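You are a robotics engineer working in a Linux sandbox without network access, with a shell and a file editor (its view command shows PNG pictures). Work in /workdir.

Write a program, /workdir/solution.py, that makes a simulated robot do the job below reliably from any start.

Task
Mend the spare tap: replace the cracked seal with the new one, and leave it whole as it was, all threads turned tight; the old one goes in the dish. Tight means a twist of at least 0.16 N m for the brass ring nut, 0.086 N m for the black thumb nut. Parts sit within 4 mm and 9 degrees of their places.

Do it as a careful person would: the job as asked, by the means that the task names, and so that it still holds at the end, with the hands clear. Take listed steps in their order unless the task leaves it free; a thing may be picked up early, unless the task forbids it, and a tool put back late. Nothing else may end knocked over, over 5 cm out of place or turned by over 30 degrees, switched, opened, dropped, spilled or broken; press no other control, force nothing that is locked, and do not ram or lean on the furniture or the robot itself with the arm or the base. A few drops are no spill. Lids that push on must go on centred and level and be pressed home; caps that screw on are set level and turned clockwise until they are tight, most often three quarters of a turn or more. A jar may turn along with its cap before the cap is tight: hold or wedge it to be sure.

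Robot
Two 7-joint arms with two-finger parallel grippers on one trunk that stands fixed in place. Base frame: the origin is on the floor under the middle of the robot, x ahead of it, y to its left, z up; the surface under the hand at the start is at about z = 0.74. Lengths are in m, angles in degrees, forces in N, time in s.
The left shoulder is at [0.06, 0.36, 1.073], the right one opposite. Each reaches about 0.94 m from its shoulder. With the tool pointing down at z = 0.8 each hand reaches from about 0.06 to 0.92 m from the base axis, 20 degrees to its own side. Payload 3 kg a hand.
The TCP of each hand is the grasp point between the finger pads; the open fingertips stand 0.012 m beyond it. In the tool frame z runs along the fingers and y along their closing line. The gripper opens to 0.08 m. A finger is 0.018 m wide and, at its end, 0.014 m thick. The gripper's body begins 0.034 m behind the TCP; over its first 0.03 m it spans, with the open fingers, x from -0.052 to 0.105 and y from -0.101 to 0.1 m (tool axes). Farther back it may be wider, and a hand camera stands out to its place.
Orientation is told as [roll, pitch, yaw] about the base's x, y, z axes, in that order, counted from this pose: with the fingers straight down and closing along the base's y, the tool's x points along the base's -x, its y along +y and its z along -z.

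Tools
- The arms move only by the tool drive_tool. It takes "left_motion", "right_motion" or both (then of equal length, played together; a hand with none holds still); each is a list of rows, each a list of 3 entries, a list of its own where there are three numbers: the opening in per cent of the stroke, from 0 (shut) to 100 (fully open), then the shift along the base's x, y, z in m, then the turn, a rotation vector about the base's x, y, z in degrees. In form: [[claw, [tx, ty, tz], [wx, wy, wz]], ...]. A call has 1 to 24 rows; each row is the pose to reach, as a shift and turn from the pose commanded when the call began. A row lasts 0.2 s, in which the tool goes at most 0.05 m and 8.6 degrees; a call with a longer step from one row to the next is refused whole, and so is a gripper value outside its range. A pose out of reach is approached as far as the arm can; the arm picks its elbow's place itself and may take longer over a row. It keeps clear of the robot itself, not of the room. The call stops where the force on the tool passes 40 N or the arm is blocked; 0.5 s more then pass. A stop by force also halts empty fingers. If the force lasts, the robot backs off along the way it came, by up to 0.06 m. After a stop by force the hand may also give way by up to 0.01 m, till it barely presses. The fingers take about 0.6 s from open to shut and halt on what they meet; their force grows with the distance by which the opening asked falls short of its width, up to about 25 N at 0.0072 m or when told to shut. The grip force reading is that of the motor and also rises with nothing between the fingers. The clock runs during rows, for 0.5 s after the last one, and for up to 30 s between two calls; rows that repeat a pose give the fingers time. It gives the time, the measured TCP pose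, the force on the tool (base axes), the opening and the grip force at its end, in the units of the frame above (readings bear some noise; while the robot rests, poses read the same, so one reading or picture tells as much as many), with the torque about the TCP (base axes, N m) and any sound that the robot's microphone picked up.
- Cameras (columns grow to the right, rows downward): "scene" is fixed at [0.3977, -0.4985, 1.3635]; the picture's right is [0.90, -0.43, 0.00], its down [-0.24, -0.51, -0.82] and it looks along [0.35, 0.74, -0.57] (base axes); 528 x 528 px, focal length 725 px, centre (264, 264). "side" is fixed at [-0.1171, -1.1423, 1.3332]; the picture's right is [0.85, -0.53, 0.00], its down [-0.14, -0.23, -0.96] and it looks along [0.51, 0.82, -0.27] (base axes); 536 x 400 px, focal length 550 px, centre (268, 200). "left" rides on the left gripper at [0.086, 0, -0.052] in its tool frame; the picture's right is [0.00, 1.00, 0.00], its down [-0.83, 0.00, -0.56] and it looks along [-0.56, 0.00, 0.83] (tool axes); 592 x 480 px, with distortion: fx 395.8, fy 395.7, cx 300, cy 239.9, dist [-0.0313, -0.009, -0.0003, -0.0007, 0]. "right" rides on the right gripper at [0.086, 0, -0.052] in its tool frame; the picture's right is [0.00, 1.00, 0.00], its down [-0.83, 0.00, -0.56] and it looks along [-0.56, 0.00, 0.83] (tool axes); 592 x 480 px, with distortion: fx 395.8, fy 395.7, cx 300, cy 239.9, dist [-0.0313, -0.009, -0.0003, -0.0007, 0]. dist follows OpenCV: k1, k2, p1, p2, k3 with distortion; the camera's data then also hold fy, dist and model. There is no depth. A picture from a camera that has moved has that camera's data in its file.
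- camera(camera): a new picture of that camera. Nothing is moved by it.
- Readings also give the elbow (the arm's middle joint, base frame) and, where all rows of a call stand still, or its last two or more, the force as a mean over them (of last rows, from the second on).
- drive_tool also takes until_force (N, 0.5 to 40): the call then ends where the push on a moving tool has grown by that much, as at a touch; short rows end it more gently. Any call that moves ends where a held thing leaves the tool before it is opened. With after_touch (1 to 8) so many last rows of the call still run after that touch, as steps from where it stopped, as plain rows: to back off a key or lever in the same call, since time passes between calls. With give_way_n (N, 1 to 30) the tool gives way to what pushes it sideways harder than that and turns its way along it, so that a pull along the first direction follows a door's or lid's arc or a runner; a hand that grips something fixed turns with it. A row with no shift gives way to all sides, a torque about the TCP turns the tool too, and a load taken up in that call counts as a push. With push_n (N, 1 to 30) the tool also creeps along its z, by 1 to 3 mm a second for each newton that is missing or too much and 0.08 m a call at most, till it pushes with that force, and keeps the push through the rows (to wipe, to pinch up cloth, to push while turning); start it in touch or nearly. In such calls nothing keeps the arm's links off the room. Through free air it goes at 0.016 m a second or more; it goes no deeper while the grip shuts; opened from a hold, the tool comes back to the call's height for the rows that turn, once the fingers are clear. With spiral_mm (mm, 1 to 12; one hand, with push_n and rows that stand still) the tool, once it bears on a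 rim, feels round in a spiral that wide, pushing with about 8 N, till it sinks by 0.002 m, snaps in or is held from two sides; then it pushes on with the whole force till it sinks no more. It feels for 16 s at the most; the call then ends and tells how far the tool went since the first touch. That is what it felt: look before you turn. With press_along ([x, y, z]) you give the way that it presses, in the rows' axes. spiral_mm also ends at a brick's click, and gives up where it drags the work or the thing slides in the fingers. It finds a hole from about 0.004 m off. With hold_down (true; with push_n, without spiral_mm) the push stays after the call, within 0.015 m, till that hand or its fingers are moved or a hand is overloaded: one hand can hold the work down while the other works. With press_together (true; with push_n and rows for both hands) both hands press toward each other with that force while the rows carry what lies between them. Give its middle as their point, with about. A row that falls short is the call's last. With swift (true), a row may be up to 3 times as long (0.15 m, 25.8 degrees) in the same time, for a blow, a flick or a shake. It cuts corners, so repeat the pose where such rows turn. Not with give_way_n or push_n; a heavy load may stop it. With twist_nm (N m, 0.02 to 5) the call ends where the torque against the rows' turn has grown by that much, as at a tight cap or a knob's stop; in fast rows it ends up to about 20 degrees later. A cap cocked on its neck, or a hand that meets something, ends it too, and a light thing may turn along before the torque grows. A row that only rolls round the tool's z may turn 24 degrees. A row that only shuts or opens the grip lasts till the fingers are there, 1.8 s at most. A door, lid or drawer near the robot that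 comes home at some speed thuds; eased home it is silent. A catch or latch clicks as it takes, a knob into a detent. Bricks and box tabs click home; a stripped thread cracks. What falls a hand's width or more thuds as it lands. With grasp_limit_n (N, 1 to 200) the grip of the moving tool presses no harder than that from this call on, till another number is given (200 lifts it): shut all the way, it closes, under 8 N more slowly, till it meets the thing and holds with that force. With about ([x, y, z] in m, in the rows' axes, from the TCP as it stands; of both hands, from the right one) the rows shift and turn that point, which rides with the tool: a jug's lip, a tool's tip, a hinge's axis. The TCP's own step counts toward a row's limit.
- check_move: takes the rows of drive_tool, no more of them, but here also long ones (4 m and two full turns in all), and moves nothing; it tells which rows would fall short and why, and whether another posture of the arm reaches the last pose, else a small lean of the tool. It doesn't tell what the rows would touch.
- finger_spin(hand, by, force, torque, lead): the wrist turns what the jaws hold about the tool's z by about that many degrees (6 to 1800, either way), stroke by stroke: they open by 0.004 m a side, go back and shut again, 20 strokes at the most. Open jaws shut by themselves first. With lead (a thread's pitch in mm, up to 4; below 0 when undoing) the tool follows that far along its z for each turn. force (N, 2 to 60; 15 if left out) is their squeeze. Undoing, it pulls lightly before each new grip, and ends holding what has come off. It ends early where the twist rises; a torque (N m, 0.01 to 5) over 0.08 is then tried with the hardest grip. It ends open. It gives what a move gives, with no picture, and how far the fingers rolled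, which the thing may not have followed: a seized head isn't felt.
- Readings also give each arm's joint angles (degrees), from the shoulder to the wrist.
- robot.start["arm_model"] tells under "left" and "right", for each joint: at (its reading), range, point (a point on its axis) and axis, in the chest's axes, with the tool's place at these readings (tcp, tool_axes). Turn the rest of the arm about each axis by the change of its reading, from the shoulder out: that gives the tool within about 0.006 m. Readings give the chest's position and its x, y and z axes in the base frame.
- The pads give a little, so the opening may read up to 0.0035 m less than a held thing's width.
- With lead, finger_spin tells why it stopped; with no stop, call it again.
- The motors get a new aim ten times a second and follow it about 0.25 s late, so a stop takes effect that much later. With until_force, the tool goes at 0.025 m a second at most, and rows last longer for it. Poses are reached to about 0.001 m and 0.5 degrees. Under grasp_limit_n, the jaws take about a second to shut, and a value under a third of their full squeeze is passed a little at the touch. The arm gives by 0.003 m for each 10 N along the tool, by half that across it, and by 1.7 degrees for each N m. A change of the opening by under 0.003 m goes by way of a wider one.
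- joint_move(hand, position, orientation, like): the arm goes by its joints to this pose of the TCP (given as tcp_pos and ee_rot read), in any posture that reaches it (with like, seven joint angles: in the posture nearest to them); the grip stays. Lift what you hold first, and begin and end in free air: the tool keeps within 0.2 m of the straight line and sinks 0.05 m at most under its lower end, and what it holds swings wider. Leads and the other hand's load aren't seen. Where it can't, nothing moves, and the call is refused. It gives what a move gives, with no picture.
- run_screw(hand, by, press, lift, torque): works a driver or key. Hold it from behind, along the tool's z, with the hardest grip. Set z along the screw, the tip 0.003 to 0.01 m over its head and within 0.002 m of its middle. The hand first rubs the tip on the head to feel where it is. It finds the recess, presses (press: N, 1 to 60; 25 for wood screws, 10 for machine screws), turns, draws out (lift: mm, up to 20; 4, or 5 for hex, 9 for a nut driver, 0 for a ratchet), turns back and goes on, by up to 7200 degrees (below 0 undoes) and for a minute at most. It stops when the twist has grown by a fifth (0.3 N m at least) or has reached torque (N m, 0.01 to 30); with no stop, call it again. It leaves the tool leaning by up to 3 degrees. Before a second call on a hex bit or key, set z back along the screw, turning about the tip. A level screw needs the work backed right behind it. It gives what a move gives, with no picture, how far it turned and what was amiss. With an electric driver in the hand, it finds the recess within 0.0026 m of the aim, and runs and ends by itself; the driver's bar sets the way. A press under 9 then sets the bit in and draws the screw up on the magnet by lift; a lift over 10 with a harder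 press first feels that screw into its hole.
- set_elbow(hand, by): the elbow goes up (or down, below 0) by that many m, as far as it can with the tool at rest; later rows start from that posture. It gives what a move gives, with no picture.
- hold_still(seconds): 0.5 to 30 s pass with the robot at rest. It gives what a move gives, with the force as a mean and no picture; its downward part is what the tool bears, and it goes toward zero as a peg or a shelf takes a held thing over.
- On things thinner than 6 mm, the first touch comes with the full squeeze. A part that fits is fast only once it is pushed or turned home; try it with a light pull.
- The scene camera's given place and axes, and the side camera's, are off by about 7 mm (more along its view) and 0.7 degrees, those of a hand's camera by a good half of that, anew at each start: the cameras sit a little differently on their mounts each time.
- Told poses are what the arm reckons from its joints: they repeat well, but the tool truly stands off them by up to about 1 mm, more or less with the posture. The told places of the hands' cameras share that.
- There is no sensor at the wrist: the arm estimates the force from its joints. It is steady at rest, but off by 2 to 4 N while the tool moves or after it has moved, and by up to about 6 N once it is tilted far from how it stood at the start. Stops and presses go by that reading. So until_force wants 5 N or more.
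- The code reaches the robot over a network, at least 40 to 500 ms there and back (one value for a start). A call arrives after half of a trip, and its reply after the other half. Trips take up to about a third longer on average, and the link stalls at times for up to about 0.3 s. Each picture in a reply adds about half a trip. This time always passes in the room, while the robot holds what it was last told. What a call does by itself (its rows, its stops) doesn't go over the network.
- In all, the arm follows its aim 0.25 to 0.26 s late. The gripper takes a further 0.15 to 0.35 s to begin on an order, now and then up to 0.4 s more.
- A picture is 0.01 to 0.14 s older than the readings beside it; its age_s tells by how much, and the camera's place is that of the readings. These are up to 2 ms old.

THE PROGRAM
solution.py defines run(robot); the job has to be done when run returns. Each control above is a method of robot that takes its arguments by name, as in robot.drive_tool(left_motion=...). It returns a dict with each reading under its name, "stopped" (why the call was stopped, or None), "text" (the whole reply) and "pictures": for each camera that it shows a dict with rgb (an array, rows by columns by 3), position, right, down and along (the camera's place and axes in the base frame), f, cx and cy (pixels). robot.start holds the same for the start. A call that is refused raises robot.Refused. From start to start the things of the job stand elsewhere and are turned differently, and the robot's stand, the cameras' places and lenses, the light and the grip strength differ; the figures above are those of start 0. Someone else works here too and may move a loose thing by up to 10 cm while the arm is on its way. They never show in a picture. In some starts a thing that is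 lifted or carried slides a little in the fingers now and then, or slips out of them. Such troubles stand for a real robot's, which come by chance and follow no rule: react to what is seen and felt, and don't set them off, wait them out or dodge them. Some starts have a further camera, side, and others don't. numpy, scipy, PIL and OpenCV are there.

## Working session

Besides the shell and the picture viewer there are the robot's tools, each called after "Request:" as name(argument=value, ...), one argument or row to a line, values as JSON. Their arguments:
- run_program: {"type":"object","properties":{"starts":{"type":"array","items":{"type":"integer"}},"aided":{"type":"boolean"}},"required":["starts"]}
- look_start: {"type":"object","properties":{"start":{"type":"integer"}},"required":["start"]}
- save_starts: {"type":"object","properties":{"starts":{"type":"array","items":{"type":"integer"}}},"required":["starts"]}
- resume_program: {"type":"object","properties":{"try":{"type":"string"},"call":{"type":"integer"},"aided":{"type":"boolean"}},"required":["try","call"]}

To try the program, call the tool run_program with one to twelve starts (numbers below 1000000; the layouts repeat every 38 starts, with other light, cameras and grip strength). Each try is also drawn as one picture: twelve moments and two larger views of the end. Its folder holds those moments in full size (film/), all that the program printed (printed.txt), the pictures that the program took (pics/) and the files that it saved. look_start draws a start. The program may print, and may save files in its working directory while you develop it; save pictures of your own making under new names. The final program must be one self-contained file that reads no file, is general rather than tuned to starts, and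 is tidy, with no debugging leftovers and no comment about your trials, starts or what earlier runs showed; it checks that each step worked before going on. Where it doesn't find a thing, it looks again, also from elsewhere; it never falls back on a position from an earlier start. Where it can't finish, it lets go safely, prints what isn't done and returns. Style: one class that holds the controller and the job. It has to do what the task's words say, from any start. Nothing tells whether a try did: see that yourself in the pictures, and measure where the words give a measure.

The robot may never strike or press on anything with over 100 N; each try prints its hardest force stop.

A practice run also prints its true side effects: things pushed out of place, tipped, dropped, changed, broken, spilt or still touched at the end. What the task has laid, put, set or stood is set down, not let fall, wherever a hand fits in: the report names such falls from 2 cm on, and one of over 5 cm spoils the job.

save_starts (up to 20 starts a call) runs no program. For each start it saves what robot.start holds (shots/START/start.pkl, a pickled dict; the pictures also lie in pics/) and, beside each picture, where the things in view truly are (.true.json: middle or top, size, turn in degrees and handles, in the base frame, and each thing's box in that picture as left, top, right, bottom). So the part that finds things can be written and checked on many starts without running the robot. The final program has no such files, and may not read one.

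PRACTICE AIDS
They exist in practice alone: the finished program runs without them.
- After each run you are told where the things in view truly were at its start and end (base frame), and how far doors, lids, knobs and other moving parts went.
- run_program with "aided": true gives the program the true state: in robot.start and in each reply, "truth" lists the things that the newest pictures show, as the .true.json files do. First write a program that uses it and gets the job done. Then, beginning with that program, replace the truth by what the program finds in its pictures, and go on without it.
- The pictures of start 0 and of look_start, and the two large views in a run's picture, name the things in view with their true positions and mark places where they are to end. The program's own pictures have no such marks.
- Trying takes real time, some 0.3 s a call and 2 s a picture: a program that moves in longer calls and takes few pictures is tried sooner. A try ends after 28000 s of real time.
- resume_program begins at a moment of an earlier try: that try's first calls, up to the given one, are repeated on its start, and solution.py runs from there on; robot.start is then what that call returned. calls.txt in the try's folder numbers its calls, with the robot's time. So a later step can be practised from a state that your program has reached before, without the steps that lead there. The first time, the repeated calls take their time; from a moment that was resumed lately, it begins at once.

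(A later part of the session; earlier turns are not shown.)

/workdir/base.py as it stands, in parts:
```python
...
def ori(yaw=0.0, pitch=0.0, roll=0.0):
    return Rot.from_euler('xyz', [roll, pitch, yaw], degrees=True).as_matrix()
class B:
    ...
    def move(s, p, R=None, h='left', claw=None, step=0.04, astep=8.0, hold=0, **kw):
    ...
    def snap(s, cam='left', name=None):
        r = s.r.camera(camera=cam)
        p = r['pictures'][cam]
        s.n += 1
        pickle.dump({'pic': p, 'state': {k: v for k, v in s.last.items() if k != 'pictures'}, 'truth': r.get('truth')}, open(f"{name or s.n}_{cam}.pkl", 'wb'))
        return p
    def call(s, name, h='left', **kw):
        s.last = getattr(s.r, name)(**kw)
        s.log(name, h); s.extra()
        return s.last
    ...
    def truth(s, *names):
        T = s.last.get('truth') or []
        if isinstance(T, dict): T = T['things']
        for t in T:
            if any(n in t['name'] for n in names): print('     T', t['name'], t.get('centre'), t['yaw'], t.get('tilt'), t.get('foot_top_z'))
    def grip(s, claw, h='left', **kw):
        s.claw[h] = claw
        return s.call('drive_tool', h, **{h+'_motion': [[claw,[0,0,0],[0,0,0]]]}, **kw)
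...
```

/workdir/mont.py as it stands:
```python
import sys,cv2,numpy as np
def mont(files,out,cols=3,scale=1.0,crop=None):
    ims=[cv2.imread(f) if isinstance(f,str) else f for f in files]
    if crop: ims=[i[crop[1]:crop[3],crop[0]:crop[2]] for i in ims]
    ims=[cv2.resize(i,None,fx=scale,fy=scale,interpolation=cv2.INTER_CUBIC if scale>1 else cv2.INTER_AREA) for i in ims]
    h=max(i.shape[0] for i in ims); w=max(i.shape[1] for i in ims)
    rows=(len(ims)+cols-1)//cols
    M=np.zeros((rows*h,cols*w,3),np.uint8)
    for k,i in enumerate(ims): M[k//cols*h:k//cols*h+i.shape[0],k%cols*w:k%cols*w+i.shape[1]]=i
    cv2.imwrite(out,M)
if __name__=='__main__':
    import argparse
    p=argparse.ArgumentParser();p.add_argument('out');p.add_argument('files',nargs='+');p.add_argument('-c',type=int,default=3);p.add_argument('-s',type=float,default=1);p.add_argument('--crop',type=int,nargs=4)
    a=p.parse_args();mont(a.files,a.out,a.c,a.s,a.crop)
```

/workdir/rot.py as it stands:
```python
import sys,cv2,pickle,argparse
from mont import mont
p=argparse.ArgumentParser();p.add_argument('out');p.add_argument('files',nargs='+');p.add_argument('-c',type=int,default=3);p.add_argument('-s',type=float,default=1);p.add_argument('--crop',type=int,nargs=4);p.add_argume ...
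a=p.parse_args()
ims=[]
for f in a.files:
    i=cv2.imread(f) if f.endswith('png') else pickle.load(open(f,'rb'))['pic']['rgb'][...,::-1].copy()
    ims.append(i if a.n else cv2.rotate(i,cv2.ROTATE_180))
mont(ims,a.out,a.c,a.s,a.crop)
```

Request:
resume_program(
  try="runs/008_start1",
  call=82,
  aided=true,
)

```text
start 1: the program ran to its end; ended at 478 s after 20 calls; force stops 0; side effects: none; picture: runs/009_start1/film.png
truly, at the start (base frame, m): new seal middle [0.685, 0.039, 0.744], turned -109.0 degrees; swivel spout middle [0.759, 0.063, 0.814], turned -125.0 degrees; chrome handle middle [0.761, 0.115, 0.858], turned -90.0 degrees; brass ring nut middle [0.795, 0.115, 0.832], turned -90.0 degrees; chrome dome middle [0.795, 0.115, 0.845], turned -90.0 degrees; black thumb nut middle [0.795, 0.115, 0.871], turned -90.0 degrees; cracked seal middle [0.795, 0.115, 0.775], turned -90.0 degrees; dish inside top [0.705, 0.261, 0.744], turned -68.0 degrees; short siphon middle [0.76, -0.17, 0.827], turned -90.0 degrees; air valve middle [0.64, -0.19, 0.756], turned -90.0 degrees; wooden valve holder middle [0.64, -0.19, 0.748], turned -90.0 degrees; pump chamber middle [0.725, -0.27, 0.764], turned -90.0 degrees; neck gasket middle [0.635, -0.285, 0.747], turned -90.0 degrees; wooden siphon holder middle [0.76, -0.17, 0.77], turned -90.0 degrees; dish middle [0.705, 0.261, 0.751], turned -68.0 degrees; small pump flask middle [0.76, -0.423, 0.817], turned -90.0 degrees
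truly, at the end (base frame, m): new seal middle [0.685, 0.039, 0.744], turned -109.0 degrees; swivel spout middle [0.759, 0.063, 0.814], turned -125.0 degrees; chrome handle middle [0.686, 0.38, 0.746], turned -90.0 degrees; brass ring nut middle [0.629, 0.191, 0.746], turned -3.0 degrees; chrome dome middle [0.8, 0.38, 0.746], turned -90.0 degrees; black thumb nut middle [0.619, 0.13, 0.747], turned -108.0 degrees; cracked seal middle [0.795, 0.115, 0.775], turned -90.0 degrees; dish inside top [0.705, 0.261, 0.744], turned -68.0 degrees; short siphon middle [0.76, -0.17, 0.827], turned -90.0 degrees; air valve middle [0.64, -0.19, 0.756], turned -90.0 degrees; dish middle [0.705, 0.261, 0.751], turned -68.0 degrees; wooden valve holder middle [0.64, -0.19, 0.748], turned -90.0 degrees; neck gasket middle [0.635, -0.285, 0.747], turned -90.0 degrees; pump chamber middle [0.725, -0.27, 0.764], turned -90.0 degrees; wooden siphon holder middle [0.76, -0.17, 0.77], turned -90.0 degrees; tap leaflet middle [0.95, 0.245, 0.883], turned -93.0 degrees
.8945] r=[-0.3, 0.3, 92.0] F=[1.9, 0.1, 1.8] T=[0.06, 0.07, 0.21] w=0.0513 gf=21.6 q=[26.8, 54.7, -14.0, 61.7, 12.8, 64.7, 105.2] stop=None
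     T brass ring nut [0.794, 0.114, 0.886] 89.0 1 [0.88, 0.893]
[455.7] move: p=[0.7953, 0.1156, 0.9317] r=[-0.1, -0.1, 0.3] F=[1.5, -0.5, 0.2] T=[0.2, -0.03, 0.09] w=0.0513 gf=21.6 q=[18.1, 51.7, 0.5, 60.1, -0.4, 68.1, 18.9] stop=None
[456.6] move: p=[0.7949, 0.1154, 0.9285] r=[0.0, 0.0, 0.4] F=[1.3, 0.6, 1.1] T=[0.08, 0.02, 0.01] w=0.0513 gf=21.5 q=[18.1, 51.9, 0.5, 60.2, -0.4, 67.9, 19.0] stop=None
[459.0] move: p=[0.6313, 0.1889, 0.9305] r=[0.0, 0.0, -0.1] F=[0.6, 1.3, 1.0] T=[0.1, 0.05, -0.01] w=0.0513 gf=21.8 q=[16.2, 18.1, 0.5, 116.4, -0.2, 45.5, 16.7] stop=None
[461.4] move: p=[0.6289, 0.1908, 0.7624] r=[-0.1, -0.1, -0.1] F=[1.5, -0.4, 2.3] T=[0.2, -0.09, -0.02] w=0.0513 gf=21.4 q=[16.1, 37.4, 0.4, 115.6, -0.5, 26.9, 16.8] stop=None
[462.8] move: p=[0.63, 0.1898, 0.754] r=[-0.1, 0.0, -0.1] F=[0.2, 0.2, 2.1] T=[-0.11, -0.2, 0.23] w=0.0513 gf=21.5 q=[16.1, 38.7, 0.5, 114.9, -0.5, 26.4, 16.8] stop=stopped in row 3 (left hand): the force on the tool changed by as much as was asked; the commanded pose now lies on the row's line, as far along as the tool got
[464.1] drive_tool: p=[0.63, 0.1907, 0.7543] r=[-0.1, 0.0, -0.1] F=[0.0, 0.7, 2.0] T=[-0.09, -0.23, 0.2] w=0.0644 gf=0.0 q=[16.0, 38.6, 0.5, 115.0, -0.5, 26.3, 16.7] stop=None
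[465.7] move: p=[0.6289, 0.1898, 0.93] r=[-0.1, -0.1, -0.1] F=[0.6, 0.6, 1.2] T=[0.11, -0.02, 0.05] w=0.0644 gf=0.1 q=[15.8, 17.7, 0.8, 117.1, -0.3, 45.1, 16.7] stop=None
     T brass ring nut [0.629, 0.191, 0.746] -3.0 0 [0.74, 0.752]
[468.2] move: p=[0.5995, -0.2001, 1.0006] r=[0.1, -0.3, -0.1] F=[0.1, 0.1, -1.0] T=[0.08, -0.03, 0.14] w=0.0801 gf=0.1 q=[23.8, 6.9, -7.4, 120.9, 1.1, 52.0, 15.8] stop=None
[470.0] move: p=[0.7955, 0.1149, 0.9196] r=[0.5, 0.2, -0.2] F=[0.4, 0.6, 1.9] T=[0.1, -0.13, 0.28] w=0.0801 gf=0.0 q=[17.9, 53.0, 1.0, 59.4, -1.3, 67.9, 18.8] stop=None
[471.9] move: p=[0.7594, 0.0613, 0.9499] r=[-0.2, -0.1, -34.9] F=[2.0, -0.1, 2.7] T=[0.14, 0.16, 0.13] w=0.0801 gf=0.1 q=[18.2, 46.9, 7.6, 66.1, -5.8, 67.3, -9.3] stop=None
[474.7] move: p=[0.6713, 0.1267, 0.8754] r=[-0.1, -44.8, -34.8] F=[-0.1, 1.1, 2.4] T=[-0.06, 0.14, -0.02] w=0.0801 gf=0.1 q=[-11.4, 37.1, 31.9, 127.5, -0.1, -21.6, -26.7] stop=None
[477.5] move: p=[0.68, 0.1167, 0.9501] r=[0.0, -20.3, -0.1] F=[0.3, -0.4, 4.1] T=[0.12, -0.06, 0.07] w=0.0801 gf=0.0 q=[55.9, 25.6, -34.7, 114.8, 12.8, 25.6, 15.5] stop=None
```

```bash
cd /workdir; R=runs/009_start1; head -8 $R/printed.txt | cut -c1-160; tail -1 $R/calls.txt; python3 rot.py v/a.png $R/1_left.pkl $R/3_left.pkl $R/4_left.pkl $R/5_left.pkl -c 2 -s 1.4
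```

```text
[403.7] finger_spin: p=[0.7959, 0.1144, 0.8487] r=[0.2, 0.2, 91.4] F=[0.0, 0.0, 2.5] T=[0.12, -0.27, 0.1] w=0.0656 gf=0.1 q=[26.5, 59.2, -13.7, 60.4, 13.6, 62.1
    >> ['fingers rolled: -900.0', 'strokes: 6']
     T brass ring nut [0.795, 0.115, 0.84] -91.0 0 [0.834, 0.846]
[449.4] finger_spin: p=[0.7959, 0.1156, 0.8554] r=[-0.3, 0.3, 92.0] F=[0.7, -0.2, 1.1] T=[0.08, -0.3, 0.05] w=0.0515 gf=12.4 q=[26.5, 57.9, -13.6, 61.7, 13.3, 6
    >> ['fingers rolled: -540.0', 'strokes: 4', 'stopped: it has come off its thread and is still held']
     T brass ring nut [0.795, 0.115, 0.847] 89.0 1 [0.841, 0.853]
[452.2] move: p=[0.7947, 0.1149, 0.8945] r=[-0.3, 0.3, 92.0] F=[1.9, 0.1, 1.8] T=[0.06, 0.07, 0.21] w=0.0513 gf=21.6 q=[26.8, 54.7, -14.0, 61.7, 12.8, 64.7, 105
     T brass ring nut [0.794, 0.114, 0.886] 89.0 1 [0.88, 0.893]
102 477.5 s drive_tool
```

View /workdir/v/a.png

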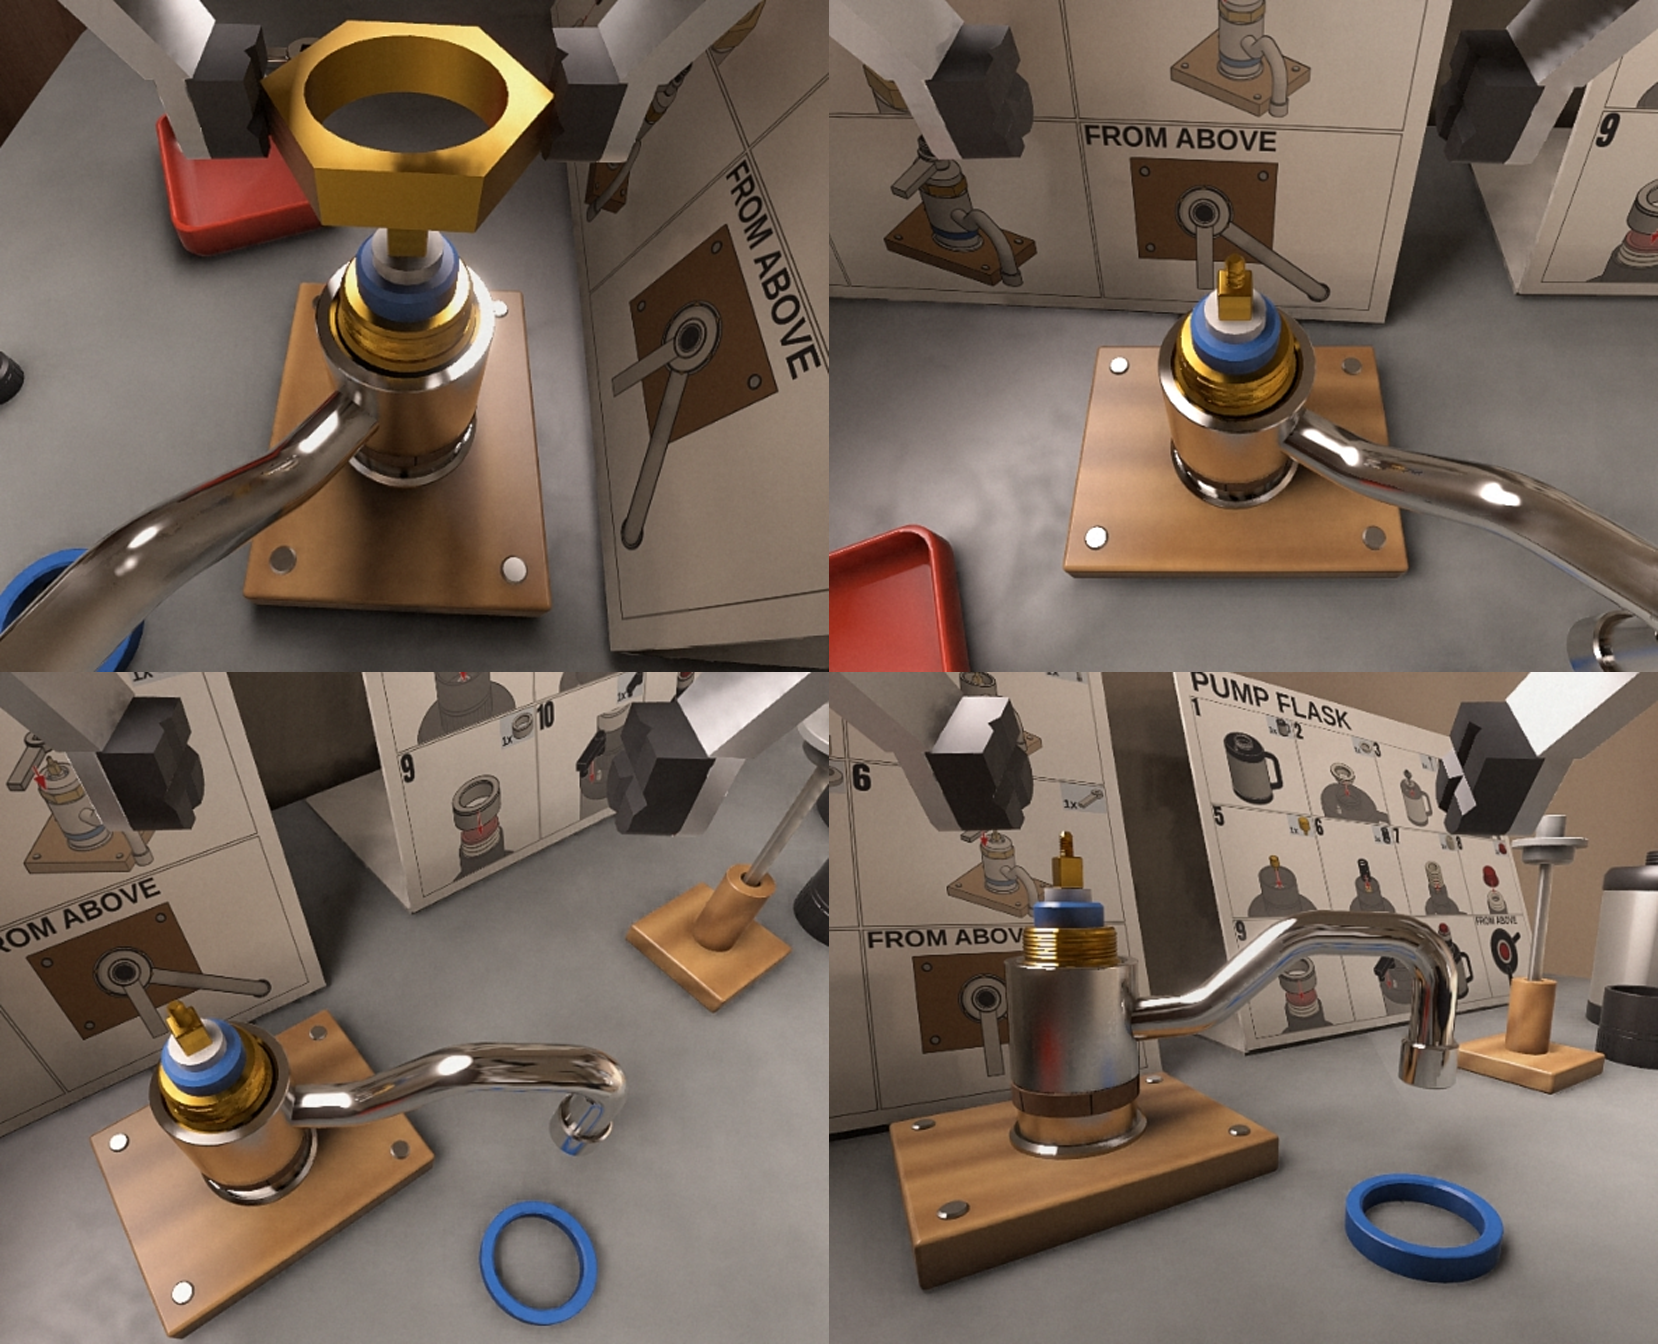

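```bash
cd /workdir; cat > geo.py <<'E'
import numpy as np, cv2, pickle, glob
from scipy.spatial.transform import Rotation as Rot
from scipy.optimize import least_squares
DOWN = np.diag([-1.0, 1.0, -1.0])
def load(f): return pickle.load(open(f,'rb'))
class Cam:
    def __init__(s, pic, corr=None):
        s.pic=pic; s.rgb=pic['rgb']
        s.R0=np.array([pic['right'],pic['down'],pic['along']],float).T
        U,_,V=np.linalg.svd(s.R0); s.R0=U@V
        s.p0=np.array(pic['position'],float)
        s.K=np.array([[pic['f'],0,pic['cx']],[0,pic.get('fy',pic['f']),pic['cy']],[0,0,1]])
        s.d=np.array(pic.get('dist',np.zeros(5)),float)
        s.set(np.zeros(6) if corr is None else corr)
    def set(s,c):
        s.R=s.R0@Rot.from_rotvec(c[3:6]).as_matrix(); s.p=s.p0+s.R0@c[:3]; return s
    def proj(s,P):
        X=(np.atleast_2d(P)-s.p)@s.R
        x,y=X[:,0]/X[:,2],X[:,1]/X[:,2]; r=x*x+y*y; k1,k2,p1,p2,k3=s.d
        g=1+k1*r+k2*r*r+k3*r**3
        return np.c_[s.K[0,0]*(x*g+2*p1*x*y+p2*(r+2*x*x))+s.K[0,2], s.K[1,1]*(y*g+p1*(r+2*y*y)+2*p2*x*y)+s.K[1,2]]
    def ray(s,uv):
        n=cv2.undistortPoints(np.array(uv,float).reshape(-1,1,2),s.K,s.d).reshape(-1,2)
        return np.c_[n,np.ones(len(n))]@s.R.T
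    def plane(s,uv,p,n=(0,0,1)):
        d=s.ray(uv); n=np.array(n,float)
        t=((np.array(p)-s.p)@n)/(d@n); return s.p+d*t[:,None]
    def ortho(s,o,ex,ey,w,h,res):
        u,v=np.meshgrid(np.arange(w),np.arange(h))
        P=np.array(o)+u.reshape(-1,1)*res*np.array(ex)+v.reshape(-1,1)*res*np.array(ey)
        uv=s.proj(P).astype(np.float32).reshape(h,w,2)
        return cv2.remap(s.rgb,uv[...,0],uv[...,1],cv2.INTER_CUBIC)
E
cat > t1.py <<'E'
from geo import *
from mont import mont
fs=['runs/004_start1/%d_left.pkl'%i for i in (7,8,9,10)]+['runs/006_start1/%d_left.pkl'%i for i in (2,3)]+['runs/009_start1/%d_left.pkl'%i for i in (1,3,4,5)]+['runs/008_start1/11_left.pkl','runs/008_start1/13_left.pkl']
ims=[]
for f in fs:
    c=Cam(load(f)['pic'])
    ims.append(c.ortho([0.795+0.08,0.115+0.08,0.755],[0,-1,0],[-1,0,0],400,400,0.0004)[...,::-1].copy())
mont(ims,'v/a.png',4)
E
python3 t1.py
```

```text
(no output)
```

View /workdir/v/a.png

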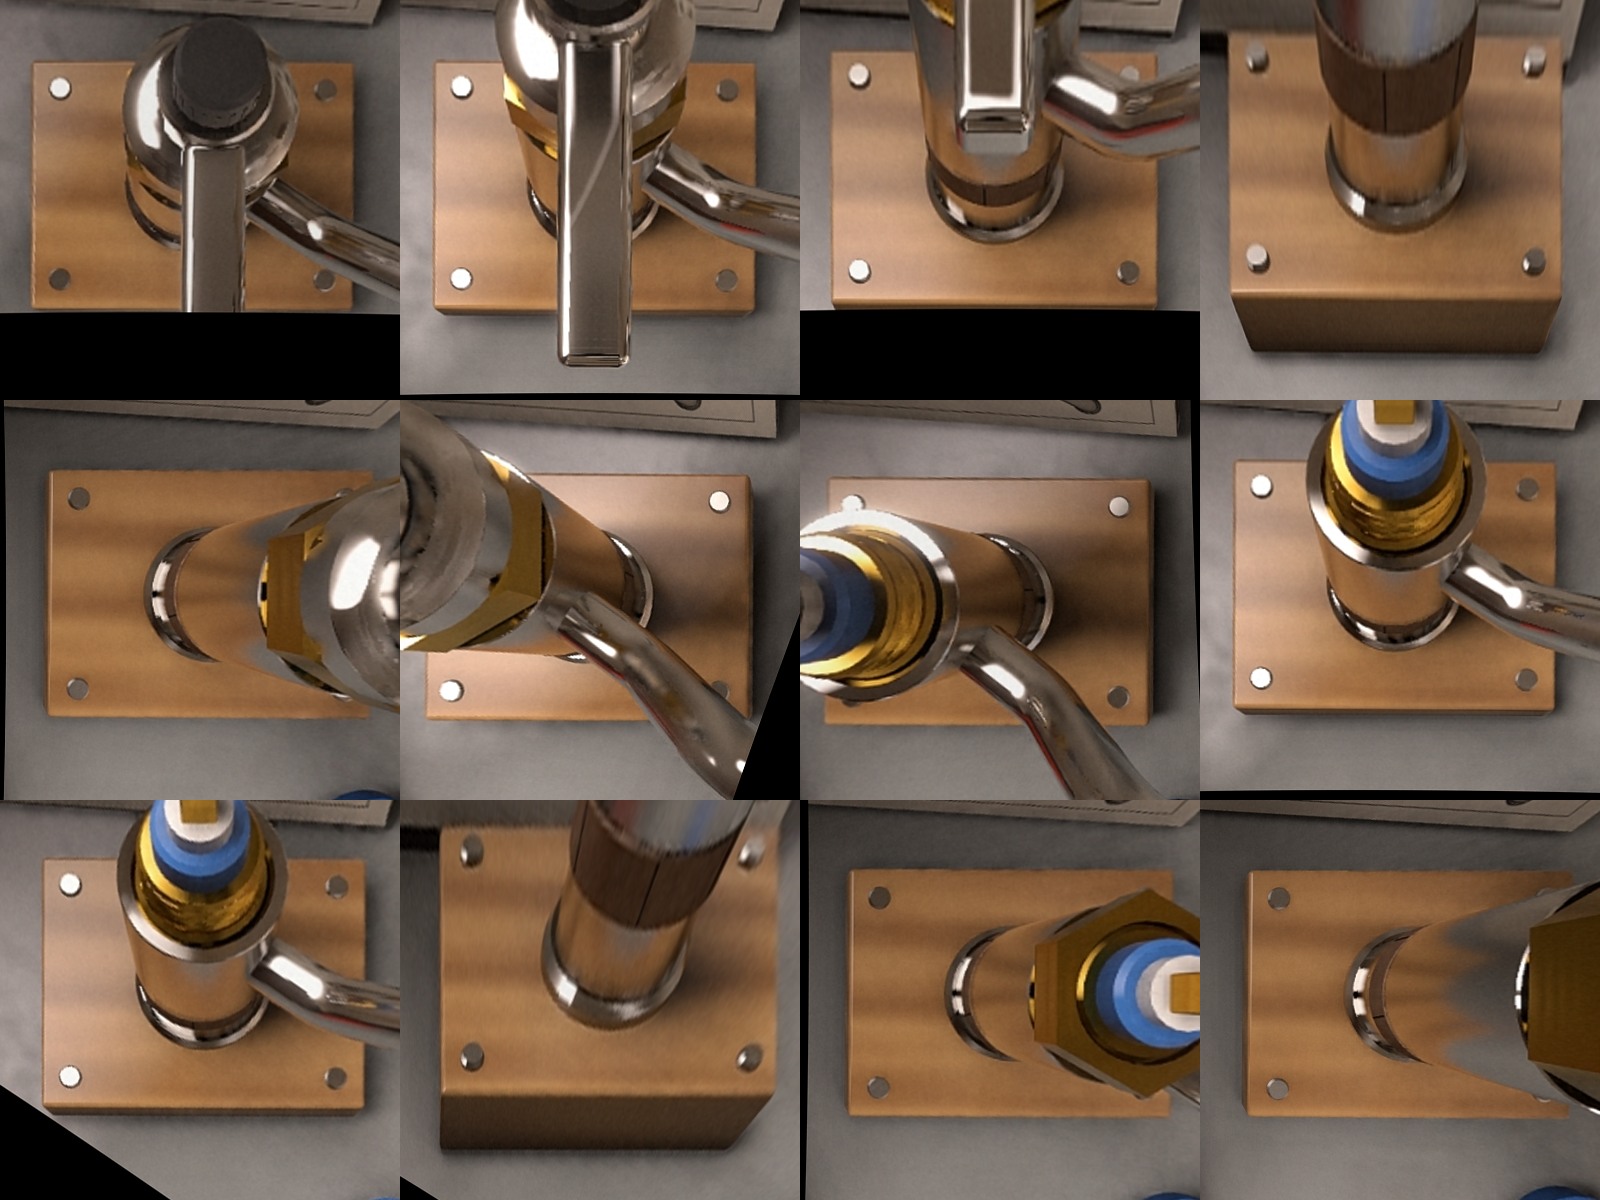

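```bash
cd /workdir; cat > t2.py <<'E'
from geo import *
from mont import mont
fs=['runs/004_start1/%d_left.pkl'%i for i in (7,8,9,10)]+['runs/006_start1/%d_left.pkl'%i for i in (2,3)]+['runs/009_start1/%d_left.pkl'%i for i in (1,3,4,5)]+['runs/008_start1/11_left.pkl','runs/008_start1/13_left.pkl']
pts=[[(59.5,88),(324.5,89.5),(59,279),(323.5,279)],[(461.5,87),(727.5,89.5),(460.5,278.5),(726.5,279.5)],[(858.5,73.5),None,(859,270),(1127.5,271)],[(1257,56),(1533,59),(1257,257),(1534,259.5)],
[(79,498),None,(77.5,688.5),None],[None,(719,501),(451,690),None],[None,(1119,506.5),None,(1117,695.5)],[(1261.5,486),(1527.5,488.5),(1261,678),(1526,679)],
[(70,884),(336.5,885.5),(69.5,1076),(335.5,1077)],[None,None,(472,1055),(749,1056)],[(879,897),None,(878,1087),None],[(1279,898),None,(1277.5,1088),None]]
obs=[];cams=[]
for k,(f,ps) in enumerate(zip(fs,pts)):
    c=Cam(load(f)['pic']);cams.append(c)
    for j,p in enumerate(ps):
        if p is None: continue
        u,v=p[0]-400*(k%4),p[1]-400*(k//4)
        obs.append((k,j,c.proj([0.875-v*0.0004,0.195-u*0.0004,0.755])[0]))
def res(x):
    for c in cams:c.set(x[:6])
    cx,cy,z,a,b,yaw=x[6:]
    S=np.array([[a,b],[a,-b],[-a,b],[-a,-b]])@np.array([[np.cos(yaw),np.sin(yaw)],[-np.sin(yaw),np.cos(yaw)]])
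    return np.concatenate([cams[k].proj([cx+S[j,0],cy+S[j,1],z])[0]-uv for k,j,uv in obs])
r=least_squares(res,[0]*6+[.795,.115,.755,.038,.053,0],x_scale=1e-3)
print(np.round(r.x,5),np.degrees(r.x[3:6]),np.std(r.fun)); print(np.round(r.fun,1))
np.save('corr1.npy',r.x[:6])
c=Cam(load('runs/009_start1/5_left.pkl')['pic'],r.x[:6])
d=np.array([np.cos(np.radians(-125)),np.sin(np.radians(-125)),0])
res_=0.00015
im=c.ortho(np.array([r.x[6],r.x[7],0.88])-0.04*d,d,[0,0,-1],1400,900,res_)[...,::-1].copy()
for k in range(0,21):
    x=int(k*0.01/res_); cv2.line(im,(x,0),(x,899),(0,255,0),1); cv2.putText(im,str(k*10-40),(x+2,12),0,0.45,(0,255,255),1)
for k in range(0,14):
    y=int(k*0.01/res_); cv2.line(im,(0,y),(1399,y),(0,255,0),1); cv2.putText(im,str(880-k*10),(2,y-2),0,0.45,(0,255,255),1)
cv2.imwrite('v/a.png',im); print(c.p)
E
python3 t2.py
```

```text
[-3.8000e-04 -1.8100e-03 -4.1000e-03  5.2800e-03 -3.1000e-03 -9.8200e-03
  7.9640e-01  1.1565e-01  7.5766e-01  3.7910e-02  5.2860e-02  2.2500e-03] [ 0.30261573 -0.1775542  -0.56236836] 0.5141593663729037
[-0.8  0.4 -0.6  0.2 -0.8  1.  -0.8  0.  -0.3  0.2  0.1  0.2 -0.7  0.6
  0.1  0.1  0.6 -1.1  0.6 -0.4  0.2 -0.9  1.3  0.7  0.5 -0.   1.   0.7
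  1.4 -0.   0.4 -0.   0.7  0.3  0.1  0.3 -0.2  0.1 -0.5  0.   0.5 -0.7
 -0.2 -0.4  0.  -0.3 -0.3  0.2 -0.3 -0.3  0.  -0.3  0.1 -0.4  0.1  0.
  0.3 -0.4 -0.5  0.3 -0.9  0.1 -0.   0.3  0.   0.3 -0.2 -0.6 -0.6 -0.2]
[0.5876015  0.18519119 0.8506077 ]
```

View /workdir/v/a.png

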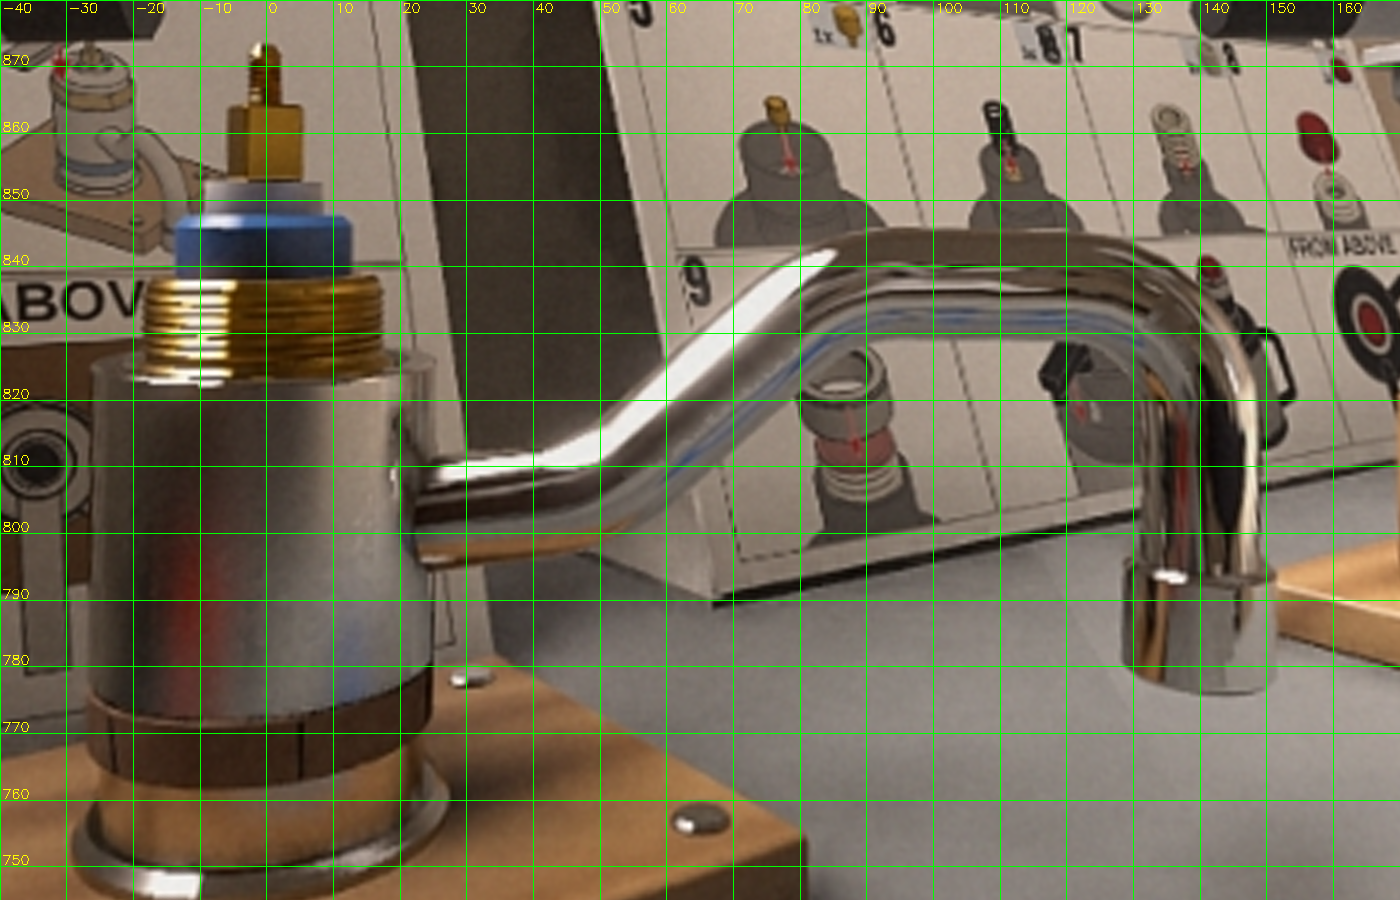

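```bash
cd /workdir; cat > kin.py <<'E'
import numpy as np, pickle
from scipy.spatial.transform import Rotation as Rot
from scipy.optimize import least_squares
DOWN = np.diag([-1.0, 1.0, -1.0])
st=pickle.load(open('/workdir/shots/1/start.pkl','rb'))
M=st['arm_model']['left']; chest=np.array(st['chest position'])
AT=np.array(M['at']); RG=np.array(M['range']); PT=np.array(M['point']); AX=np.array(M['axis']); AX/=np.linalg.norm(AX,axis=1)[:,None]
def fk(q):
    R=np.eye(3); t=np.zeros(3); J=[]
    Rs=Rot.from_rotvec(AX*np.radians(np.array(q)-AT)[:,None]).as_matrix()
    for i in range(7):
        J.append((R@PT[i]+t+chest,R@AX[i]))
        t=t+R@(PT[i]-Rs[i]@PT[i]); R=R@Rs[i]
    return R@np.array(M['tcp'])+t+chest, R@np.array(M['tool_axes']).T, J
def lean(heading,tilt):
    "fingers point along heading; camera side up"
    return (Rot.from_euler('z',heading+180,degrees=True)*Rot.from_euler('y',tilt,degrees=True)).as_matrix()
def ik(p,R,q0,w=0.002):
    def f(q):
        pp,RR,_=fk(q)
        return np.r_[(pp-p)*100,Rot.from_matrix(RR@(R@DOWN).T).as_rotvec()*20,w*(q-q0)*np.array([.3,.3,1,.3,.3,.3,.1])]
    r=least_squares(f,np.clip(q0,RG[:,0]+6,RG[:,1]-6),bounds=(RG[:,0]+5,RG[:,1]-5))
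    return r.x,np.linalg.norm(r.fun[:6])
if __name__=='__main__':
    np.set_printoptions(precision=0,suppress=True,linewidth=150)
    print((lean(0,50)@DOWN).round(2).tolist())
    for p in ([0.795,0.115,0.785],[0.845,0.215,0.785],[0.795,0.215,0.89],[0.78,0.35,0.756],[0.68,0.15,0.756]):
        for h in (-90,-60,-40,-20,0,20,40,60,90):
            q,e=ik(np.array(p),lean(h,50),np.array([15,45,0,90,0,20,(h-180+15) if h>-50 else h+195.]))
            print(p,h,q,round(e,2))
E
python3 kin.py
```

```text
[[0.64, -0.0, 0.77], [-0.0, -1.0, -0.0], [0.77, -0.0, -0.64]]
[0.795, 0.115, 0.785] -90 [ 6. 64.  6. 66. 56. 57. 63.] 0.0
[0.795, 0.115, 0.785] -60 [12. 56.  6. 82. 83. 29. 61.] 0.0
[0.795, 0.115, 0.785] -40 [ -11.   68.   27.   87.  -48.  -13. -178.] 0.0
[0.795, 0.115, 0.785] -20 [  17.   60.    1.   93.   -4.  -24. -179.] 0.0
[0.795, 0.115, 0.785] 0 [  39.   65.  -14.   84.   57.  -18. -204.] 0.0
[0.795, 0.115, 0.785] 20 [ 24.  56.  -5.  82. -87.  27. -61.] 0.0
[0.795, 0.115, 0.785] 40 [ 29.  59.  -6.  76. -67.  44. -63.] 0.0
[0.795, 0.115, 0.785] 60 [ 31.  68.  -5.  58. -52.  64. -63.] 0.0
[0.795, 0.115, 0.785] 90 [ 40.  89. -42.  27.  -1.  87. -63.] 3.24
[0.845, 0.215, 0.785] -90 [-1. 79.  5. 40. 48. 70. 69.] 0.0
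[0.845, 0.215, 0.785] -60 [ 2. 61.  6. 73. 71. 37. 67.] 0.0
[0.845, 0.215, 0.785] -40 [ -29.   79.   47.   81.  -44.    1. -204.] 0.0
[0.845, 0.215, 0.785] -20 [   0.   65.    6.   84.  -31.  -19. -166.] 0.0
[0.845, 0.215, 0.785] 0 [  22.   65.   -7.   83.   33.  -18. -194.] 0.0
[0.845, 0.215, 0.785] 20 [ 14.  59.  -6.  76. -89.  20. -65.] 0.0
[0.845, 0.215, 0.785] 40 [ 19.  62.  -6.  72. -70.  38. -67.] 0.0
[0.845, 0.215, 0.785] 60 [ 22.  70.  -6.  56. -54.  58. -67.] 0.0
[0.845, 0.215, 0.785] 90 [ 32.  90. -45.  27.  -1.  80. -68.] 3.37
[0.795, 0.215, 0.89] -90 [-2. 51.  4. 75. 53. 66. 63.] 0.0
[0.795, 0.215, 0.89] -60 [ 3. 41.  4. 94. 75. 38. 66.] 0.0
[0.795, 0.215, 0.89] -40 [ -35.   57.   46.  104.  -32.   -4. -204.] 0.0
[0.795, 0.215, 0.89] -20 [   2.   44.    4.  106.  -30.  -20. -164.] 0.0
[0.795, 0.215, 0.89] 0 [  24.   44.   -6.  104.   38.  -20. -200.] 0.0
[0.795, 0.215, 0.89] 20 [ 14.  39.  -4.  96. -91.  22. -66.] 0.0
[0.795, 0.215, 0.89] 40 [ 20.  41.  -4.  93. -72.  39. -66.] 0.0
[0.795, 0.215, 0.89] 60 [ 24.  47.  -5.  82. -58.  58. -64.] 0.0
[0.795, 0.215, 0.89] 90 [ 25.  69.  -5.  41. -41.  92. -61.] 0.0
[0.78, 0.35, 0.756] -90 [-13.  66.   4.  67.  49.  69.  52.] 0.0
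[0.78, 0.35, 0.756] -60 [-9. 55.  5. 88. 75. 43. 51.] 0.0
[0.78, 0.35, 0.756] -40 [ -55.   86.   55.   95.  -66.    5. -204.] 0.0
[0.78, 0.35, 0.756] -20 [ -19.   62.   12.   99.  -38.  -28. -176.] 0.0
[0.78, 0.35, 0.756] 0 [   3.   58.   -2.  104.   -0.  -28. -177.] 1.2
[0.78, 0.35, 0.756] 20 [  20.   62.  -11.   97.   44.  -28. -189.] 0.0
[0.78, 0.35, 0.756] 40 [  8.  52.  -6.  93. -96.  29. -47.] 0.0
[0.78, 0.35, 0.756] 60 [ 13.  55.  -6.  88. -72.  43. -52.] 0.0
[0.78, 0.35, 0.756] 90 [ 15.  66.  -6.  65. -47.  70. -52.] 0.0
[0.68, 0.15, 0.756] -90 [ 5. 49.  5. 99. 69. 50. 43.] 0.0
[0.68, 0.15, 0.756] -60 [ 12.  44.   3. 107. 106.  33.  36.] 0.0
[0.68, 0.15, 0.756] -40 [ -17.   59.   29.  116.  -25.  -28. -204.] 0.89
[0.68, 0.15, 0.756] -20 [  14.   50.    5.  117.   -0.  -28. -185.] 3.28
[0.68, 0.15, 0.756] 0 [  63.   65.  -43.  118.    0.  -28. -127.] 1.01
[0.68, 0.15, 0.756] 20 [  24.   44.   -2.  107. -110.   32.  -35.] 0.0
[0.68, 0.15, 0.756] 40 [ 30.  46.  -4. 104. -83.  42. -41.] 0.0
[0.68, 0.15, 0.756] 60 [ 33.  51.  -4.  95. -62.  55. -43.] 0.0
[0.68, 0.15, 0.756] 90 [ 33.  62.  -4.  72. -39.  79. -40.] 0.0
```

```bash
cd /workdir; cat >> base.py <<'E'
def lean(heading,tilt):
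    return (Rot.from_euler('z',heading+180,degrees=True)*Rot.from_euler('y',tilt,degrees=True)).as_matrix()
def hd(h): return np.array([np.cos(np.radians(h)),np.sin(np.radians(h)),0])
E
cat > e7.py <<'E'
def run(robot):
    b = B(robot)
    A=np.array([0.7955,0.115,0])
    b.move([0.70,-0.04,0.93], ori(60,-40), h='right')
    b.move([0.72,0.18,0.96], ori(0,0), claw=90)
    b.move([0.75,0.18,0.96], ori(80,0))
    R=lean(-90,30); G=A-hd(-90)*0.006
    b.move(G+[0,0,0.90],R); b.snap()
    b.move(G+[0,0,0.821],R,step=0.01,until_force=8); b.snap(); b.snap('right')
    b.grip(0); b.truth('spout'); b.call('hold_still',seconds=1)
    for z in (0.825,0.83,0.84,0.86,0.88,0.90,0.93):
        b.move(G+[0,0,z],R,step=0.004); b.truth('spout','cracked')
    b.call('hold_still',seconds=1)
    b.snap(); b.snap('right')
    P=np.array([0.80,0.50,0])
    b.move(P+[0,0,0.93],R); b.snap(); b.truth('spout')
E
cat base.py e7.py > solution.py
```

```text
(no output)
```

Request:
resume_program(
  try="runs/009_start1",
  call=102,
  aided=true,
)

```text
start 1: the program ran to its end; ended at 511 s after 22 calls; force stops 0; side effects: mt spout is still touched; picture: runs/010_start1/film.png
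truly, at the start (base frame, m): new seal middle [0.685, 0.039, 0.744], turned -109.0 degrees; swivel spout middle [0.759, 0.063, 0.814], turned -125.0 degrees; chrome handle middle [0.761, 0.115, 0.858], turned -90.0 degrees; brass ring nut middle [0.795, 0.115, 0.832], turned -90.0 degrees; chrome dome middle [0.795, 0.115, 0.845], turned -90.0 degrees; black thumb nut middle [0.795, 0.115, 0.871], turned -90.0 degrees; cracked seal middle [0.795, 0.115, 0.775], turned -90.0 degrees; dish inside top [0.705, 0.261, 0.744], turned -68.0 degrees; short siphon middle [0.76, -0.17, 0.827], turned -90.0 degrees; air valve middle [0.64, -0.19, 0.756], turned -90.0 degrees; wooden valve holder middle [0.64, -0.19, 0.748], turned -90.0 degrees; pump chamber middle [0.725, -0.27, 0.764], turned -90.0 degrees; neck gasket middle [0.635, -0.285, 0.747], turned -90.0 degrees; wooden siphon holder middle [0.76, -0.17, 0.77], turned -90.0 degrees; dish middle [0.705, 0.261, 0.751], turned -68.0 degrees; small pump flask middle [0.76, -0.423, 0.817], turned -90.0 degrees
truly, at the end (base frame, m): new seal middle [0.685, 0.039, 0.744], turned -109.0 degrees; swivel spout middle [0.763, 0.442, 0.922], turned -125.0 degrees; chrome handle middle [0.686, 0.38, 0.746], turned -90.0 degrees; brass ring nut middle [0.629, 0.191, 0.746], turned -3.0 degrees; chrome dome middle [0.8, 0.38, 0.746], turned -90.0 degrees; black thumb nut middle [0.619, 0.13, 0.747], turned -108.0 degrees; cracked seal middle [0.795, 0.115, 0.775], turned -90.0 degrees; dish inside top [0.705, 0.261, 0.744], turned -68.0 degrees; short siphon middle [0.76, -0.17, 0.827], turned -90.0 degrees; wooden siphon holder middle [0.76, -0.17, 0.77], turned -90.0 degrees; pump chamber middle [0.725, -0.27, 0.764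], turned -90.0 degrees; tap leaflet middle [0.95, 0.245, 0.883], turned -93.0 degrees; dish middle [0.705, 0.261, 0.751], turned -68.0 degrees; flask leaflet middle [0.957, -0.245, 0.883], turned -90.0 degrees; door lever middle [0.489, 0.772, 1.021], turned to -0.0 degrees (shut 0.0, open 40.0)
truly, parts that move: door lever turns from 0 (shut) to 40 (open) degrees: -0 at the start, -0 to -0 on the way, -0 at the end
 89.9] F=[-0.4, 1.0, -0.7] T=[0.09, -0.07, 0.22] w=0.0486 gf=22.5 q=[27.4, 59.6, -22.8, 68.7, 58.7, 60.2, 72.7] stop=None
     T swivel spout [0.758, 0.063, 0.815] -125.0 2 [0.778, 0.853]
     T cracked seal [0.795, 0.115, 0.775] -90.0 0 [0.771, 0.78]
[496.2] move: p=[0.7956, 0.1213, 0.8304] r=[0.3, 29.9, 90.1] F=[-0.3, 0.5, 0.1] T=[0.14, -0.01, 0.11] w=0.0486 gf=22.0 q=[28.3, 59.6, -24.6, 68.3, 59.7, 61.8, 73.1] stop=None
     T swivel spout [0.759, 0.063, 0.822] -125.0 2 [0.785, 0.86]
     T cracked seal [0.795, 0.115, 0.775] -90.0 0 [0.771, 0.78]
[497.4] move: p=[0.7955, 0.1206, 0.8411] r=[0.0, 30.1, 90.0] F=[1.0, 1.4, -0.6] T=[0.11, -0.04, 0.04] w=0.0486 gf=21.5 q=[28.5, 58.3, -24.7, 69.2, 59.5, 61.9, 73.1] stop=None
     T swivel spout [0.758, 0.062, 0.833] -125.0 2 [0.795, 0.87]
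     T cracked seal [0.795, 0.115, 0.775] -90.0 0 [0.771, 0.78]
[499.8] move: p=[0.7954, 0.1212, 0.8598] r=[0.0, 30.2, 90.0] F=[0.0, -0.4, -1.5] T=[-0.03, 0.05, -0.07] w=0.0486 gf=22.0 q=[28.6, 56.4, -25.0, 69.7, 58.7, 63.0, 73.9] stop=None
     T swivel spout [0.759, 0.063, 0.852] -125.0 2 [0.815, 0.889]
     T cracked seal [0.795, 0.115, 0.775] -90.0 0 [0.771, 0.78]
[501.7] move: p=[0.7959, 0.1221, 0.8799] r=[0.0, 30.1, 90.0] F=[0.6, 0.4, -0.2] T=[0.3, 0.09, 0.03] w=0.0486 gf=21.9 q=[28.8, 54.6, -25.4, 70.1, 57.6, 64.1, 74.9] stop=None
     T swivel spout [0.759, 0.064, 0.872] -125.0 2 [0.834, 0.909]
     T cracked seal [0.795, 0.115, 0.775] -90.0 0 [0.771, 0.78]
[503.6] move: p=[0.7959, 0.1211, 0.8999] r=[0.0, 30.1, 90.0] F=[-1.1, 0.3, 0.2] T=[0.31, -0.07, 0.23] w=0.0486 gf=22.0 q=[29.0, 52.9, -25.8, 70.3, 56.7, 65.2, 76.0] stop=None
     T swivel spout [0.759, 0.063, 0.892] -125.0 2 [0.854, 0.929]
     T cracked seal [0.795, 0.115, 0.775] -90.0 0 [0.771, 0.78]
[505.8] move: p=[0.7951, 0.1205, 0.93] r=[0.0, 30.1, 90.0] F=[0.0, 0.7, 0.2] T=[0.32, -0.16, 0.01] w=0.0486 gf=21.9 q=[29.2, 50.3, -26.3, 70.5, 55.3, 67.0, 77.7] stop=None
     T swivel spout [0.758, 0.062, 0.922] -125.0 2 [0.884, 0.959]
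     T cracked seal [0.795, 0.115, 0.775] -90.0 0 [0.771, 0.78]
[507.4] hold_still: p=[0.7951, 0.1204, 0.9298] r=[0.0, 30.1, 90.0] F=[-0.1, 0.5, 0.4] T=[0.27, -0.19, 0.02] w=0.0486 gf=21.8 q=[29.2, 50.3, -26.3, 70.4, 55.3, 67.0, 77.6] stop=None
[510.7] move: p=[0.7999, 0.5008, 0.9306] r=[-0.1, 29.8, 89.9] F=[0.7, 0.7, -0.1] T=[0.27, -0.22, 0.14] w=0.0486 gf=21.7 q=[-1.9, 58.6, -31.1, 54.7, 53.5, 88.0, 57.4] stop=None
     T swivel spout [0.763, 0.442, 0.922] -125.0 3 [0.883, 0.961]
```

```bash
cd /workdir; R=runs/010_start1; head -11 $R/printed.txt | cut -c1-170; tail -1 $R/calls.txt; python3 rot.py v/a.png $R/1_left.pkl $R/2_left.pkl $R/3_right.pkl $R/4_left.pkl $R/5_right.pkl $R/6_left.pkl -c 3 -s 1.1
```

```text
[480.0] move: p=[0.7007, -0.0402, 0.9308] r=[0.1, -39.7, 59.7] F=[-0.8, -0.6, -1.0] T=[0.01, -0.1, 0.21] w=0.0801 gf=0.1 q=[0.6, 33.0, 29.1, 108.5, 40.7, 12.8, -76.3] sto
[481.3] move: p=[0.7196, 0.1797, 0.9602] r=[0.0, 0.3, -0.1] F=[-0.3, 0.4, 2.9] T=[0.16, -0.26, -0.05] w=0.0721 gf=0.0 q=[39.5, 33.5, -29.5, 92.2, 18.5, 59.6, 4.5] stop=No
[484.1] move: p=[0.7505, 0.1812, 0.9598] r=[0.1, -0.2, 80.4] F=[1.4, 0.5, 2.0] T=[-0.16, -0.03, 0.09] w=0.0721 gf=0.0 q=[46.2, 43.9, -43.1, 82.5, 31.0, 66.1, 78.8] stop=N
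[486.3] move: p=[0.795, 0.1196, 0.8995] r=[-0.1, 30.0, 90.0] F=[-0.4, 0.4, 1.7] T=[0.19, 0.1, 0.13] w=0.0721 gf=0.0 q=[29.3, 52.8, -26.0, 70.6, 56.9, 65.0, 76.0] stop=Non
[490.4] move: p=[0.7955, 0.1211, 0.821] r=[-0.1, 30.0, 90.0] F=[-0.4, 0.7, 2.4] T=[0.02, 0.0, 0.43] w=0.0721 gf=0.1 q=[27.2, 60.0, -22.7, 68.4, 58.9, 60.2, 72.6] stop=Non
[492.6] drive_tool: p=[0.7956, 0.121, 0.8211] r=[-0.1, 30.0, 89.9] F=[-0.3, 1.1, 2.4] T=[-0.02, 0.06, 0.4] w=0.0486 gf=22.2 q=[27.3, 59.9, -22.7, 68.5, 58.9, 60.2, 72.6] 
     T swivel spout [0.759, 0.063, 0.814] -125.0 1 [0.778, 0.85]
[494.3] hold_still: p=[0.7956, 0.121, 0.8211] r=[-0.2, 29.9, 89.9] F=[-0.2, 1.2, 2.6] T=[0.03, 0.05, 0.38] w=0.0486 gf=21.9 q=[27.3, 59.9, -22.7, 68.5, 58.9, 60.1, 72.6] 
[495.1] move: p=[0.7954, 0.1213, 0.8236] r=[-0.2, 29.9, 89.9] F=[-0.4, 1.0, -0.7] T=[0.09, -0.07, 0.22] w=0.0486 gf=22.5 q=[27.4, 59.6, -22.8, 68.7, 58.7, 60.2, 72.7] sto
     T swivel spout [0.758, 0.063, 0.815] -125.0 2 [0.778, 0.853]
     T cracked seal [0.795, 0.115, 0.775] -90.0 0 [0.771, 0.78]
124 510.8 s camera
```

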